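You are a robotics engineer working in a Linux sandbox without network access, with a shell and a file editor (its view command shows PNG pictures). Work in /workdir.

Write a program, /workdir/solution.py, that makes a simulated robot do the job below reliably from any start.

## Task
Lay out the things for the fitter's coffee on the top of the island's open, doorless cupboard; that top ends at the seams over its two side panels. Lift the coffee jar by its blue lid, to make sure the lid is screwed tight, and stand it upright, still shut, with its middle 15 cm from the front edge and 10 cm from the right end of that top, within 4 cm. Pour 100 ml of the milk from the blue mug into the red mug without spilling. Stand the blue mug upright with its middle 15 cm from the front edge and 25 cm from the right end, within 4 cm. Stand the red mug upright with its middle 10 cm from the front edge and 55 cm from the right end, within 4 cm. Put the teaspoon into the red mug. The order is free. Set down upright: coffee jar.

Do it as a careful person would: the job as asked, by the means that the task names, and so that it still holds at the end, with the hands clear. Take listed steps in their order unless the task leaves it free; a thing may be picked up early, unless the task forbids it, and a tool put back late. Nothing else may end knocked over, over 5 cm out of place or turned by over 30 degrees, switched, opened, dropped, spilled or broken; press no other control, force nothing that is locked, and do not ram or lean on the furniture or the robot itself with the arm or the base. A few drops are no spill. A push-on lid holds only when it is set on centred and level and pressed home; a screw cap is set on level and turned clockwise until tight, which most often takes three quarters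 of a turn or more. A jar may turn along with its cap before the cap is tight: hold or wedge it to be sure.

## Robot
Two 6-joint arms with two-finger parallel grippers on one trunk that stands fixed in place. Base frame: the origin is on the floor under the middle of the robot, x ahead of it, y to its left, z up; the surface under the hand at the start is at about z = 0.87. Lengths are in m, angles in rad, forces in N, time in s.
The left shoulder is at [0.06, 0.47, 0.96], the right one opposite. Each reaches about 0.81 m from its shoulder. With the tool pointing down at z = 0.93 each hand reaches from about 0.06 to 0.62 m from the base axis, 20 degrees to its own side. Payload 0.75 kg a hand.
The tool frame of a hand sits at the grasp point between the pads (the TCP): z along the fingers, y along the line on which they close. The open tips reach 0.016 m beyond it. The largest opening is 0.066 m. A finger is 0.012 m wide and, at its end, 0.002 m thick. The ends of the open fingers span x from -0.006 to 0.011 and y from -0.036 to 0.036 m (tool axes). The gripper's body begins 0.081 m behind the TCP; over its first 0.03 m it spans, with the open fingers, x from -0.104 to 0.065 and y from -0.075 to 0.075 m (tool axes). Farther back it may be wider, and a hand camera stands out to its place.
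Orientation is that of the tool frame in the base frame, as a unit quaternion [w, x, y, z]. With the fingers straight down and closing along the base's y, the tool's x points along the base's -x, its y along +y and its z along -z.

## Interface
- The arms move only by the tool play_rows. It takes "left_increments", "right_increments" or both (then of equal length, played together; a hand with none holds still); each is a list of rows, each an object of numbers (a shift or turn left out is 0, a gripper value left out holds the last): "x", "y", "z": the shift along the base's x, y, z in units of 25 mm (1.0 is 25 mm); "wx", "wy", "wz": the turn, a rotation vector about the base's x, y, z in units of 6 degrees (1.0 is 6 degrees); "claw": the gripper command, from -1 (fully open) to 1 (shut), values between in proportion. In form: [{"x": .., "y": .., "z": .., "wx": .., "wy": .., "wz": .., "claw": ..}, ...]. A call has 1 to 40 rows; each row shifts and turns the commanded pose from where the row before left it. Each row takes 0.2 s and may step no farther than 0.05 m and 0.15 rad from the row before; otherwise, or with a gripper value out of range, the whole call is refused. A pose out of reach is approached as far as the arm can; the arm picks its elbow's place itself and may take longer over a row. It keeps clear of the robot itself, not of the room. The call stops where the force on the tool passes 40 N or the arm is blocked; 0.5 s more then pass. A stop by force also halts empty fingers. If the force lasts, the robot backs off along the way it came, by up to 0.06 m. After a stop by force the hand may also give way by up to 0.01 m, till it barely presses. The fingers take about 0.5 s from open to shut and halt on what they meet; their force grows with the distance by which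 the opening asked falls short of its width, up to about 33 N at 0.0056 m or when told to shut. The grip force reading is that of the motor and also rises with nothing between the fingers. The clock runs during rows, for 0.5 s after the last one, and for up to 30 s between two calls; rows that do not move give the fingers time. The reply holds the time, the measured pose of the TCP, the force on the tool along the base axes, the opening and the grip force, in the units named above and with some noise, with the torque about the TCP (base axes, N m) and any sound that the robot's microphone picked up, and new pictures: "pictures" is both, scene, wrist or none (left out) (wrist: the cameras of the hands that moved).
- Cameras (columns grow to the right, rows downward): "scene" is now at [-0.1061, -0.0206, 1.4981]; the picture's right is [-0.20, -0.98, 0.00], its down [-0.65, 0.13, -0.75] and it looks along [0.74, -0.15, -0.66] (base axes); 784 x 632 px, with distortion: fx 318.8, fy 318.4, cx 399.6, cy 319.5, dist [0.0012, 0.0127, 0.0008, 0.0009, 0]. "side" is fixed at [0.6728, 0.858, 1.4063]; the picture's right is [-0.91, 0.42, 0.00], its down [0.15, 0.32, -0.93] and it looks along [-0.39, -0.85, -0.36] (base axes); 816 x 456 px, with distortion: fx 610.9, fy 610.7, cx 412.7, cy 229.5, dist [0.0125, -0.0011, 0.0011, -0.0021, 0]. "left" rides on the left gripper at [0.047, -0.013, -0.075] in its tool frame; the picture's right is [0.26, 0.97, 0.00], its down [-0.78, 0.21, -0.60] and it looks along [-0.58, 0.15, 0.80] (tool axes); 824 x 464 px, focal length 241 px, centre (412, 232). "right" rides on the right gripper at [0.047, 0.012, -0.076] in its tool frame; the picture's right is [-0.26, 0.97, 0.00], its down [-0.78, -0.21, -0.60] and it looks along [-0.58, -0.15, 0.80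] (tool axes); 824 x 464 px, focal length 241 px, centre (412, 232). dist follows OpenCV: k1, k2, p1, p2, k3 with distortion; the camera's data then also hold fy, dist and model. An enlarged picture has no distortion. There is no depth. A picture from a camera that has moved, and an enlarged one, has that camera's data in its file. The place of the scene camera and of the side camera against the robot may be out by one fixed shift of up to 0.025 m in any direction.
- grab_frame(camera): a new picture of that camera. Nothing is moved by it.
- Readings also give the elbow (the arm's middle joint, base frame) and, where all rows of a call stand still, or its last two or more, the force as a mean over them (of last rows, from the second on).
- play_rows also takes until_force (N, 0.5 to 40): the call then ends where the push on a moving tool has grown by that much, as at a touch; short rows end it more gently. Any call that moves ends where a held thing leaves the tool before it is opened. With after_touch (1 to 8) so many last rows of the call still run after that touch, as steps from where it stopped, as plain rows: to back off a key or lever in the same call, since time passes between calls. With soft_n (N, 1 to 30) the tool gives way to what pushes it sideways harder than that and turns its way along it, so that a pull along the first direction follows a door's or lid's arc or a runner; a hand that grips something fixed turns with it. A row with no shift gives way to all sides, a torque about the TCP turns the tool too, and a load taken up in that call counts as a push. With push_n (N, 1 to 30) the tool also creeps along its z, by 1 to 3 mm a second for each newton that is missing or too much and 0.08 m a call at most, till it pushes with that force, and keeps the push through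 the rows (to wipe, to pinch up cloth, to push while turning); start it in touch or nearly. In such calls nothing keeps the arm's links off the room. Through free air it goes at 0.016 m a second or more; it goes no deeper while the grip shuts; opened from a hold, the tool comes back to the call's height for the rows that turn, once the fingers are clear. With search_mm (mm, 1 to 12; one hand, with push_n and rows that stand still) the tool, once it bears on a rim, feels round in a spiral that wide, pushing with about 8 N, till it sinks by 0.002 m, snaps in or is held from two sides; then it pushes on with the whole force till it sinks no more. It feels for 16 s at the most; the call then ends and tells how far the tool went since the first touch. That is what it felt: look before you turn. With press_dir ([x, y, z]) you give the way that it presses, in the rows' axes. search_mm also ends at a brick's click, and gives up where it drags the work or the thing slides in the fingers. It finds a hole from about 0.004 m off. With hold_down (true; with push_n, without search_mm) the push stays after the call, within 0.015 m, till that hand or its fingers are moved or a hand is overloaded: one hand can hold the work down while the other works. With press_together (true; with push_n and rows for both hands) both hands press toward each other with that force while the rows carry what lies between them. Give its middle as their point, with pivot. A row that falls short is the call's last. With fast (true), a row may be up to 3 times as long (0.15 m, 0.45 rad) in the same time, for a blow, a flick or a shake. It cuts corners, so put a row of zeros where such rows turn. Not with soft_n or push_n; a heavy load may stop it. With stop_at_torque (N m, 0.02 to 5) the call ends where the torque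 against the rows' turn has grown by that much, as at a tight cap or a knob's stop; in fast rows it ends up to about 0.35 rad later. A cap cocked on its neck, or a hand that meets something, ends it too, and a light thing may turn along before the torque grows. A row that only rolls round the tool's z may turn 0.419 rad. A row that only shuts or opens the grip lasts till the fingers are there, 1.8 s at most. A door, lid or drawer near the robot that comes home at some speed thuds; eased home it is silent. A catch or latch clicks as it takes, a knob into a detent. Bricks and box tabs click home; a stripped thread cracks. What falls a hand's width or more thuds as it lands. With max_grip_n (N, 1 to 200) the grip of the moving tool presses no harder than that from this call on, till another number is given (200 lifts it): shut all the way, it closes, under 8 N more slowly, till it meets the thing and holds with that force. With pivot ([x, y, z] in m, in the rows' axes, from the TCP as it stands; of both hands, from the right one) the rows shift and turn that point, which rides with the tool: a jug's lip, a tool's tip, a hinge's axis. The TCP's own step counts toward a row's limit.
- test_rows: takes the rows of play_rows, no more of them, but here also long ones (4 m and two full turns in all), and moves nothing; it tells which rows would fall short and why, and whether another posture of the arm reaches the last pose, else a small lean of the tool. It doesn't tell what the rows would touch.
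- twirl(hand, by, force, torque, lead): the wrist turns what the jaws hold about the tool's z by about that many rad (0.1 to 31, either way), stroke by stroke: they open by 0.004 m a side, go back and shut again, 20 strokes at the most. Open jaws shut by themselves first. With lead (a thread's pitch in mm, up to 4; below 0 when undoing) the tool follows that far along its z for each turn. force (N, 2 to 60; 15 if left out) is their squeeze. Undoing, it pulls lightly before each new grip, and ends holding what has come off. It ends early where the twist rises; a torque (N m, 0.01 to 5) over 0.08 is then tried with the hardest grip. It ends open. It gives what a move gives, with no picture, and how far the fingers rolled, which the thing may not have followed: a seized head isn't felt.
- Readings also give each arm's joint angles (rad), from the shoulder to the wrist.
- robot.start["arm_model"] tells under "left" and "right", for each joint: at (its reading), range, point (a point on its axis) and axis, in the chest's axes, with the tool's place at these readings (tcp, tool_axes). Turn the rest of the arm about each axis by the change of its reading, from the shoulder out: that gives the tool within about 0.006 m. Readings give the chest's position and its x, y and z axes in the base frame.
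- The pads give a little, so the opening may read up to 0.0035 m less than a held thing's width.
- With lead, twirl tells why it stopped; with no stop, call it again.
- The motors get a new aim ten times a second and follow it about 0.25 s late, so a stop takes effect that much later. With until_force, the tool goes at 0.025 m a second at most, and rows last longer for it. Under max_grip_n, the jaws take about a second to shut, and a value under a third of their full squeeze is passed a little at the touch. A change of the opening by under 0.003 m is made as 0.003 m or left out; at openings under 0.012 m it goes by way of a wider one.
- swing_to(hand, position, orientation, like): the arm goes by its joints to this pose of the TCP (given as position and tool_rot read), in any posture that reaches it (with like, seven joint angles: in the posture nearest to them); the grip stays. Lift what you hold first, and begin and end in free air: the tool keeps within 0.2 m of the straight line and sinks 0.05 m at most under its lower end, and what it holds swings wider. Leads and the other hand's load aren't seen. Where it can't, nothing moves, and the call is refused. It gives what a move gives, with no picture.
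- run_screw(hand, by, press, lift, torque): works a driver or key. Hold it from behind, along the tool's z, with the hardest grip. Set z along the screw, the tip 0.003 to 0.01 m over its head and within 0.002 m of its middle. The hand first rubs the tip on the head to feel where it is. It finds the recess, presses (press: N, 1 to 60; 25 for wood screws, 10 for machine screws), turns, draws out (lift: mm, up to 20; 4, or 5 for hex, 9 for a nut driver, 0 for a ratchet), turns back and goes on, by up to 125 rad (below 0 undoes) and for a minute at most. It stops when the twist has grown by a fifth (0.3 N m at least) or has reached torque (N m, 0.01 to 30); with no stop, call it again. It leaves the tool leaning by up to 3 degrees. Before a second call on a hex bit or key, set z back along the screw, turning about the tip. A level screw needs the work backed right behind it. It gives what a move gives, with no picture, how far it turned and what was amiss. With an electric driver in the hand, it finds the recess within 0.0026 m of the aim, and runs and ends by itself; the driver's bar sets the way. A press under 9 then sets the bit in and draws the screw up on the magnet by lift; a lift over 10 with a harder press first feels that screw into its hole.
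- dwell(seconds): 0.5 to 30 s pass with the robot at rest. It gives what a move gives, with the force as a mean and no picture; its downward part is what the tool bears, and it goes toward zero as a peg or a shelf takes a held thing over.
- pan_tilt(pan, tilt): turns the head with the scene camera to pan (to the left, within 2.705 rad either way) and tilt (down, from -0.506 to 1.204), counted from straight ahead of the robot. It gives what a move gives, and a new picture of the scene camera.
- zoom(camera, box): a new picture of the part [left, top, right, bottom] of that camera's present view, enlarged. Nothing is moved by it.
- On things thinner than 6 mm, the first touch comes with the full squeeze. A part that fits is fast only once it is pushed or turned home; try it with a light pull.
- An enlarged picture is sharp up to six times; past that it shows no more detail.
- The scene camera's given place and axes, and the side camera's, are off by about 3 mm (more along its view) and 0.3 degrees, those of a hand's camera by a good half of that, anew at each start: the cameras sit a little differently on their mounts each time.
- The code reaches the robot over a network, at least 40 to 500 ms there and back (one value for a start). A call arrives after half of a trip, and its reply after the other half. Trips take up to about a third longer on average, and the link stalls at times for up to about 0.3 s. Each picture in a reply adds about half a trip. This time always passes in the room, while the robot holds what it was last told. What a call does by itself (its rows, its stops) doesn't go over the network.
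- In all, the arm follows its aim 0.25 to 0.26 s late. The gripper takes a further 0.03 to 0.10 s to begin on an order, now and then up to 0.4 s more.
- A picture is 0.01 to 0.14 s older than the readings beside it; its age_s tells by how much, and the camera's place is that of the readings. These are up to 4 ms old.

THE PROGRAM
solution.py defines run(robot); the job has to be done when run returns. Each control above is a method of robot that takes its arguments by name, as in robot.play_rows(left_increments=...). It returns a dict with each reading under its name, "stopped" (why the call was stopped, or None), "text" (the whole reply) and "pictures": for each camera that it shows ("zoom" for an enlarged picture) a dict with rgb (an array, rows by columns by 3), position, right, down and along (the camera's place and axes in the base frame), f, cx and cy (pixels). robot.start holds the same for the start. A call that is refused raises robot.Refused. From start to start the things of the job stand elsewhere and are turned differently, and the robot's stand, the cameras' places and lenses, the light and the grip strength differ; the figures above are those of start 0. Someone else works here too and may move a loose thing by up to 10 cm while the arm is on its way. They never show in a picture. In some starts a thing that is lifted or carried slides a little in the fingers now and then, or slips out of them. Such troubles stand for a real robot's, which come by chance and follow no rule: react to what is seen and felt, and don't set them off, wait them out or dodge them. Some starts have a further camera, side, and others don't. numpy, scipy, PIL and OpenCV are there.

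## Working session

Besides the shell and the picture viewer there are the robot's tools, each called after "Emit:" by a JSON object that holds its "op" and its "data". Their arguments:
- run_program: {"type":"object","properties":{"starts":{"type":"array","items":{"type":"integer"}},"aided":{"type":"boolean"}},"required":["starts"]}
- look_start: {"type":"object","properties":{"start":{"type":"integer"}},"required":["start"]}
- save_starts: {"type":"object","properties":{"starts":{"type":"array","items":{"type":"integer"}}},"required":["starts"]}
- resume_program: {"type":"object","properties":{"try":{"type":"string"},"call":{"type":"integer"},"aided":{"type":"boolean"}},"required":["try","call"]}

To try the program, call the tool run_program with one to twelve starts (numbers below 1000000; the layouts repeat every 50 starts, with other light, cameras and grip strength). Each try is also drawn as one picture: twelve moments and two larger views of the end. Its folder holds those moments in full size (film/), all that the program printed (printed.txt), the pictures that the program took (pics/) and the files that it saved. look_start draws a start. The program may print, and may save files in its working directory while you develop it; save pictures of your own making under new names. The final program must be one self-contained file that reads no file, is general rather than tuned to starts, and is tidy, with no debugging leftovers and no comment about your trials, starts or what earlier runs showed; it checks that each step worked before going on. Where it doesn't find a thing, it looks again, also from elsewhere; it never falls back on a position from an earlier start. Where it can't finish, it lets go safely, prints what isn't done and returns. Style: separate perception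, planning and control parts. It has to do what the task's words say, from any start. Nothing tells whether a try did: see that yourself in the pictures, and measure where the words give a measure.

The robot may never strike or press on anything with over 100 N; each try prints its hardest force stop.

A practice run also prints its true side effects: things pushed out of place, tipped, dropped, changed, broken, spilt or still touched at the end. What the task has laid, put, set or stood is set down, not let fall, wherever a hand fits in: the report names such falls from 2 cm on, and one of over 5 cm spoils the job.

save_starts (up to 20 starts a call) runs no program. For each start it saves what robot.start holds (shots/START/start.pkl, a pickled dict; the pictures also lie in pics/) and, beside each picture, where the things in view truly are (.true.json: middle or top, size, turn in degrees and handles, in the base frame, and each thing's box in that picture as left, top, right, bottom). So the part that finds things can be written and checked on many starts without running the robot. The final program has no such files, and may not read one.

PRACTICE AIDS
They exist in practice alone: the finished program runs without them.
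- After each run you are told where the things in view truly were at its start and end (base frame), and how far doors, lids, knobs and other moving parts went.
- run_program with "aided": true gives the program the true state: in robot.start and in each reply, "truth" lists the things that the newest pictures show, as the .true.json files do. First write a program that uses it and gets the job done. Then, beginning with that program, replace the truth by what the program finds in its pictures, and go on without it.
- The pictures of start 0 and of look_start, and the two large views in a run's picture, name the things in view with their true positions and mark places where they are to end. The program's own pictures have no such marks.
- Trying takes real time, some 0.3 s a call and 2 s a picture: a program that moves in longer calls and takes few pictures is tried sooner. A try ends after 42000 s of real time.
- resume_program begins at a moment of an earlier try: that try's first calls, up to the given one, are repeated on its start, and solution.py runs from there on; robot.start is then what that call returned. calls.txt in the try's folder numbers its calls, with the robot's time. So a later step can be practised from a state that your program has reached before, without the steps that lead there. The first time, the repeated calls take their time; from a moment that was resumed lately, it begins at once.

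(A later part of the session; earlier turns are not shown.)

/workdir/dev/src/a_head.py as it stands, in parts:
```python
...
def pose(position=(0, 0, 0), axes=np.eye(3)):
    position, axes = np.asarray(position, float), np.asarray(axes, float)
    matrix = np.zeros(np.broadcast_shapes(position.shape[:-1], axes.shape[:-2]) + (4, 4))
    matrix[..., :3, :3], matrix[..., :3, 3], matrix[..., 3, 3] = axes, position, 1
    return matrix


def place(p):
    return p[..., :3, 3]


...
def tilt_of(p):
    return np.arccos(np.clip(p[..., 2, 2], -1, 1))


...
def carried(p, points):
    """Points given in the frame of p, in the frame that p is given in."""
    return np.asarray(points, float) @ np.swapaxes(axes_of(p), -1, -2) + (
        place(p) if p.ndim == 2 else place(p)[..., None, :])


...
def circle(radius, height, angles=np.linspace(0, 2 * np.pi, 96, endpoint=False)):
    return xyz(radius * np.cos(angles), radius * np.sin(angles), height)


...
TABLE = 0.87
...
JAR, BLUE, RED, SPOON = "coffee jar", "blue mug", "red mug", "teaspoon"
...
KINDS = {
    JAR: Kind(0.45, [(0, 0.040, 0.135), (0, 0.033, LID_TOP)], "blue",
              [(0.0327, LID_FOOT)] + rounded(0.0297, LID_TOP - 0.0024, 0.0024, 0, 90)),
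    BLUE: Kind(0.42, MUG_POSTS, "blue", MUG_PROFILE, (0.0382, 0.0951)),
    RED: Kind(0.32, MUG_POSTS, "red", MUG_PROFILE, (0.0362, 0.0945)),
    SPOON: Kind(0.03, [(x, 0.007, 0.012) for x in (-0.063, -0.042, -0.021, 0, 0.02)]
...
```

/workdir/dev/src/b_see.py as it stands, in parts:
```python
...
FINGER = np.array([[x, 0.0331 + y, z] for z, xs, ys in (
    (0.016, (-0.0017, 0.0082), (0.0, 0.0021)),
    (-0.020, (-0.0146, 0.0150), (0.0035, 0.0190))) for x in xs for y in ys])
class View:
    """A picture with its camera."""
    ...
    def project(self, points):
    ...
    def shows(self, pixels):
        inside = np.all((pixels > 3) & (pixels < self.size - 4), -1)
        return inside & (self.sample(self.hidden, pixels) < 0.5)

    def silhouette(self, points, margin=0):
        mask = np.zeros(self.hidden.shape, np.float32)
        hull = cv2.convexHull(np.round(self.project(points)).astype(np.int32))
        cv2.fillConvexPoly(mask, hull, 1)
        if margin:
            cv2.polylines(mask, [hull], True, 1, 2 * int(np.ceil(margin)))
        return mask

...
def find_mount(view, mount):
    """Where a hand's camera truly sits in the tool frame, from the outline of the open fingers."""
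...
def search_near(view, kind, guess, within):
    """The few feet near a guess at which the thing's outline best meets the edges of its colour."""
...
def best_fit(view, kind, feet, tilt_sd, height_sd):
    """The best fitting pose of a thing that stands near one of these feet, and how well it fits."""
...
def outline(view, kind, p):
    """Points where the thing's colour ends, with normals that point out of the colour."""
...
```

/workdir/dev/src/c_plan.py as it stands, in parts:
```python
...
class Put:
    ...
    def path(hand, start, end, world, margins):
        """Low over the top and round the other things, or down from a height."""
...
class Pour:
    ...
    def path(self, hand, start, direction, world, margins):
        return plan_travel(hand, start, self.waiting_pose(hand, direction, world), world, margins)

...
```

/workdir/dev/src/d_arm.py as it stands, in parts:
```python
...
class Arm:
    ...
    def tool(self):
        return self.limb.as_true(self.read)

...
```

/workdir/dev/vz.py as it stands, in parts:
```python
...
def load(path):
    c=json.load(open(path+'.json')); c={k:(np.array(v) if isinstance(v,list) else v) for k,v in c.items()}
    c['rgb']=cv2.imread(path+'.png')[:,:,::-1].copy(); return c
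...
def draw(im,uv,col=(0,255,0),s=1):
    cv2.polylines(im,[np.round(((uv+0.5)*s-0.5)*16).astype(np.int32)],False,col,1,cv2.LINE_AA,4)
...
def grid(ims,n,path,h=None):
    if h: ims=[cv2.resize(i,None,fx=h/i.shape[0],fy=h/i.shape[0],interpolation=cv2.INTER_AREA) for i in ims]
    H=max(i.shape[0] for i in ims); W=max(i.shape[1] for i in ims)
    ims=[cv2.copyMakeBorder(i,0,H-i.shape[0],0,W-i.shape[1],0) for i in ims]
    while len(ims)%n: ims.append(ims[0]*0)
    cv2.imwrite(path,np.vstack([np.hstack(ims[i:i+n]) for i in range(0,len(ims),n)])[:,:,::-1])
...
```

Emit:
{"op": "resume_program", "data": {"try": "012_start1", "call": 128, "aided": true}}

```text
start 1: the program ran to its end; ended at 243 s after 11 calls; force stops 0; side effects: spoon is still touched; picture: runs/013_start1/film.png
truly, at the start (base frame, m): coffee jar middle [0.451, -0.236, 0.951], turned 97.0 degrees; island open cupboard top top [0.35, -0.075, 0.87], turned -90.0 degrees; mug middle [0.387, 0.186, 0.917], turned 111.0 degrees; mug middle [0.391, 0.026, 0.917], turned -169.0 degrees; teaspoon middle [0.273, -0.077, 0.877], turned 177.0 degrees; lid middle [0.451, -0.236, 1.023], turned 97.0 degrees; battery two release catch middle [0.492, 0.391, 0.908], turned to -0.0 degrees (shut 0.0, open 12.0)
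truly, at the end (base frame, m): coffee jar middle [0.36, -0.299, 0.951], turned 104.0 degrees; island open cupboard top top [0.35, -0.075, 0.87], turned -90.0 degrees; mug middle [0.438, 0.106, 0.917], turned -20.0 degrees; mug middle [0.348, 0.119, 0.917], turned 42.0 degrees; teaspoon middle [0.354, 0.094, 1.041], turned 80.0 degrees; tool battery middle [0.486, 0.448, 0.908], turned -86.0 degrees; battery two release catch middle [0.492, 0.391, 0.908], turned to -0.0 degrees (shut 0.0, open 12.0); lid middle [0.36, -0.299, 1.023], turned 104.0 degrees; cordless drill middle [0.602, 0.469, 0.903], turned -86.0 degrees; cordless drill trigger middle [0.614, 0.441, 0.902], slid to -0.0 (shut 0.0, open 0.009)
truly, parts that move: battery two release catch turns from 0 (shut) to 12 (open) degrees: -0 at the start, -0 to -0 on the way, -0 at the end; cordless drill trigger slides from 0 (shut) to 9 (open) mm: -0 at the start, -0 to -0 on the way, -0 at the end; cordless drill chuck turns from 0 (shut) to 360 (open) degrees: -0 at the start, -0 to -0 on the way, -0 at the end
```

```bash
cd /workdir && ls runs/013_start1/pics | grep png | tail -8; python3 -c "
import sys,glob; sys.path.insert(0,'dev')
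import vz
fs=sorted(glob.glob('runs/013_start1/pics/*right.png'))[-6:]
ims=[vz.load(f[:-4])['rgb'] for f in fs]
vz.grid(ims,3,'/tmp/a.png',h=330)
"
```

```text
157_right.png
160_right.png
162_right.png
164_right.png
166_right.png
168_right.png
```

View /tmp/a.png

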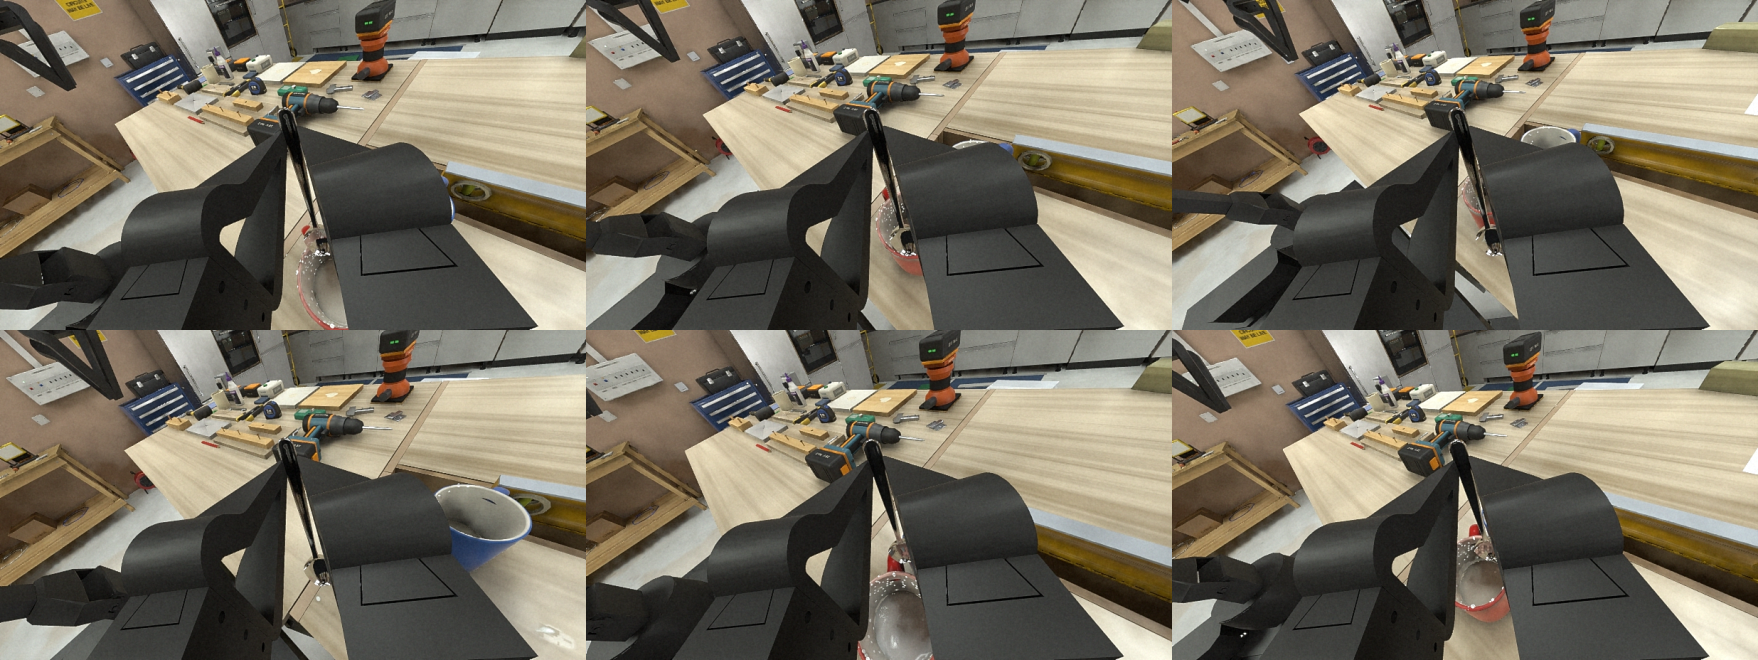

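```bash
cd /workdir && cat > /tmp/t.py <<'E'
import sys,pickle
exec(open('dev/src/a_head.py').read()); exec(open('dev/src/b_see.py').read())
sys.path.insert(0,'dev'); import vz
st=pickle.load(open('shots/1/start.pkl','rb'))
def mount(side):
    w,x,y,z=st[side+'_tool_rot']; read=pose(st[side+'_position'],Rotation.from_quat([x,y,z,w]).as_matrix())
    v=View(st['pictures'][side]); return find_mount(v,np.linalg.inv(read)@v.camera)
ims=[]
for side,pic,w in (('right',vz.load('runs/013_start1/pics/157_right'),0.0083),('right',st['pictures']['right'],0.066),('left',vz.load('runs/012_start1/pics/109_zoom'),0.0043),('right',vz.load('runs/012_start1/pics/140_zoom'),0.033)):
    v=View(pic); v.camera=mount(side); im=np.ascontiguousarray(pic['rgb']).copy(); im=cv2.LUT(im,(255*(np.arange(256)/255)**0.6).astype(np.uint8))
    F=np.vstack([FINGER,[[x,0.0331+y,z] for z,xs,ys in eval(sys.argv[1]) for x in xs for y in ys]])+(w/2-0.0331)*Y
    for s in (1,-1):
        P=F*(1,s,1); P=P[(P-place(v.camera))@v.camera[:3,2]>0.003]
        h=cv2.convexHull(v.project(P).astype(np.float32))[:,0]; vz.draw(im,np.vstack([h,h[:1]]))
    ims.append(im)
vz.grid(ims,2,'/tmp/a.png',h=420)
E
python3 /tmp/t.py "[(-0.045,(-0.024,0.020),(0.005,0.036)),(-0.07,(-0.03,0.018),(0.006,0.05))]"
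```

```text
(no output)
```

View /tmp/a.png

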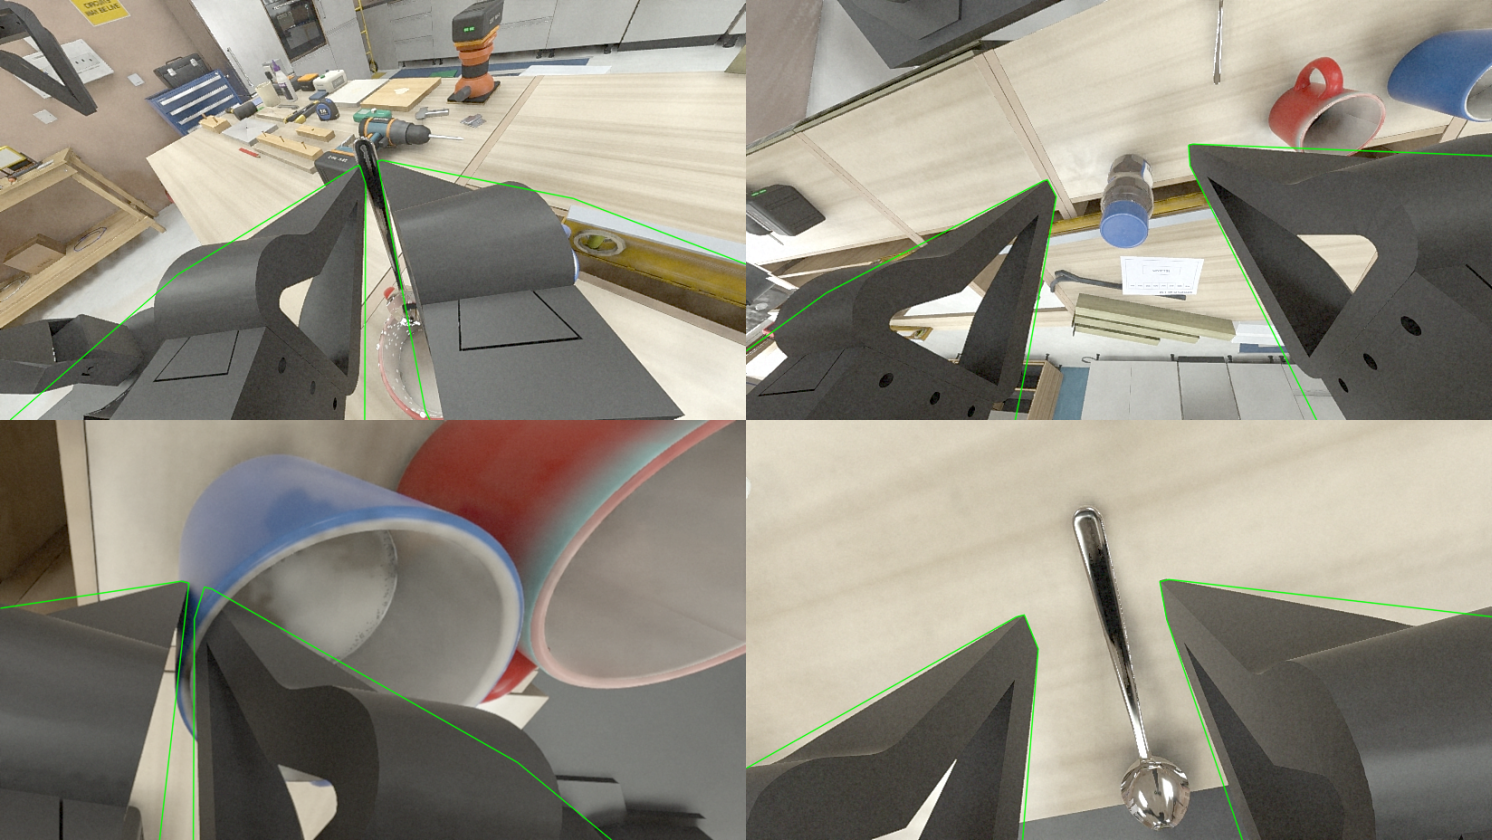

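```bash
cd /workdir && cat > /tmp/t.py <<'E'
import sys,pickle
exec(open('dev/src/a_head.py').read()); exec(open('dev/src/b_see.py').read())
sys.path.insert(0,'dev'); import vz
np.set_printoptions(precision=1,suppress=True)
st=pickle.load(open('shots/1/start.pkl','rb')); side='right'
w,x,y,z=st[side+'_tool_rot']; read=pose(st[side+'_position'],Rotation.from_quat([x,y,z,w]).as_matrix())
v=View(st['pictures'][side]); given=np.linalg.inv(read)@v.camera; M=find_mount(v,given)
ims=[]
for n,f in (('157',(0.3062,0.1363)),('160',(0.3062,0.1363)),('168',(0.334,0.106))):
    pic=vz.load(f'runs/013_start1/pics/{n}_right'); k=3
    pic['rgb']=cv2.resize(pic['rgb'],None,fx=k,fy=k,interpolation=cv2.INTER_CUBIC)[230*k:,360*k:560*k]; pic['f']*=k; pic['cx']=(pic['cx']-360)*k; pic['cy']=(pic['cy']-230)*k
    v=View(pic); tool=v.camera@np.linalg.inv(given); v.camera=tool@M; im=np.ascontiguousarray(pic['rgb']).copy()
    F=np.vstack([FINGER,[[x,0.0331+y,z] for z,xs,ys in [(-0.045,(-0.024,0.023),(0.008,0.04)),(-0.065,(-0.03,0.018),(0.012,0.05))] for x in xs for y in ys]])+(0.0083/2-0.0331)*Y
    for s in (1,-1):
        v.hidden=np.maximum(v.hidden,v.silhouette(carried(tool,F*(1,s,1)),3))
    im[v.hidden>0]//=2
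    g=pose(f+(TABLE,)); feet=search_near(v,KINDS[RED],g,0.035); p,q=best_fit(v,KINDS[RED],feet,0.04,0.01)
    print(n,q,(carried(p,0.095*Z)-carried(g,0.095*Z))*1e3,np.degrees(tilt_of(p)),[np.round((a-place(g))*1e3) for a in feet],v.shows(v.project(outline(v,KINDS[RED],p)[0])).mean())
    for u in v.project(outline(v,KINDS[RED],p)[0]): cv2.circle(im,tuple(u.astype(int)),1,(0,255,0),-1)
    ims.append(im)
vz.grid(ims,3,'/tmp/a.png',h=500)
E
python3 /tmp/t.py
```

```text
157 0.44047619047619047 [-15.8   4.7  -1.6] 0.31596054828281295 [array([-17.,   7.,  -5.]), array([-14.,   1.,  10.]), array([-14.,  13., -15.]), array([-26.,  28.,  -5.])] 0.4708333333333333
160 0.2976190476190476 [-16.5   2.5  -2.7] 0.17349070681227186 [array([-20.,  -5.,  10.]), array([-17.,   7., -10.]), array([-20.,  -5.,  -5.]), array([-14.,  25., -15.])] 0.4875
168 0.3273809523809524 [-18.9   2.2 -13.3] 2.380900275554298 [array([-20.,   1., -15.]), array([-23.,  16.,   0.]), array([-20.,  -2.,   0.]), array([-23.,  13.,  15.])] 0.49583333333333335
```

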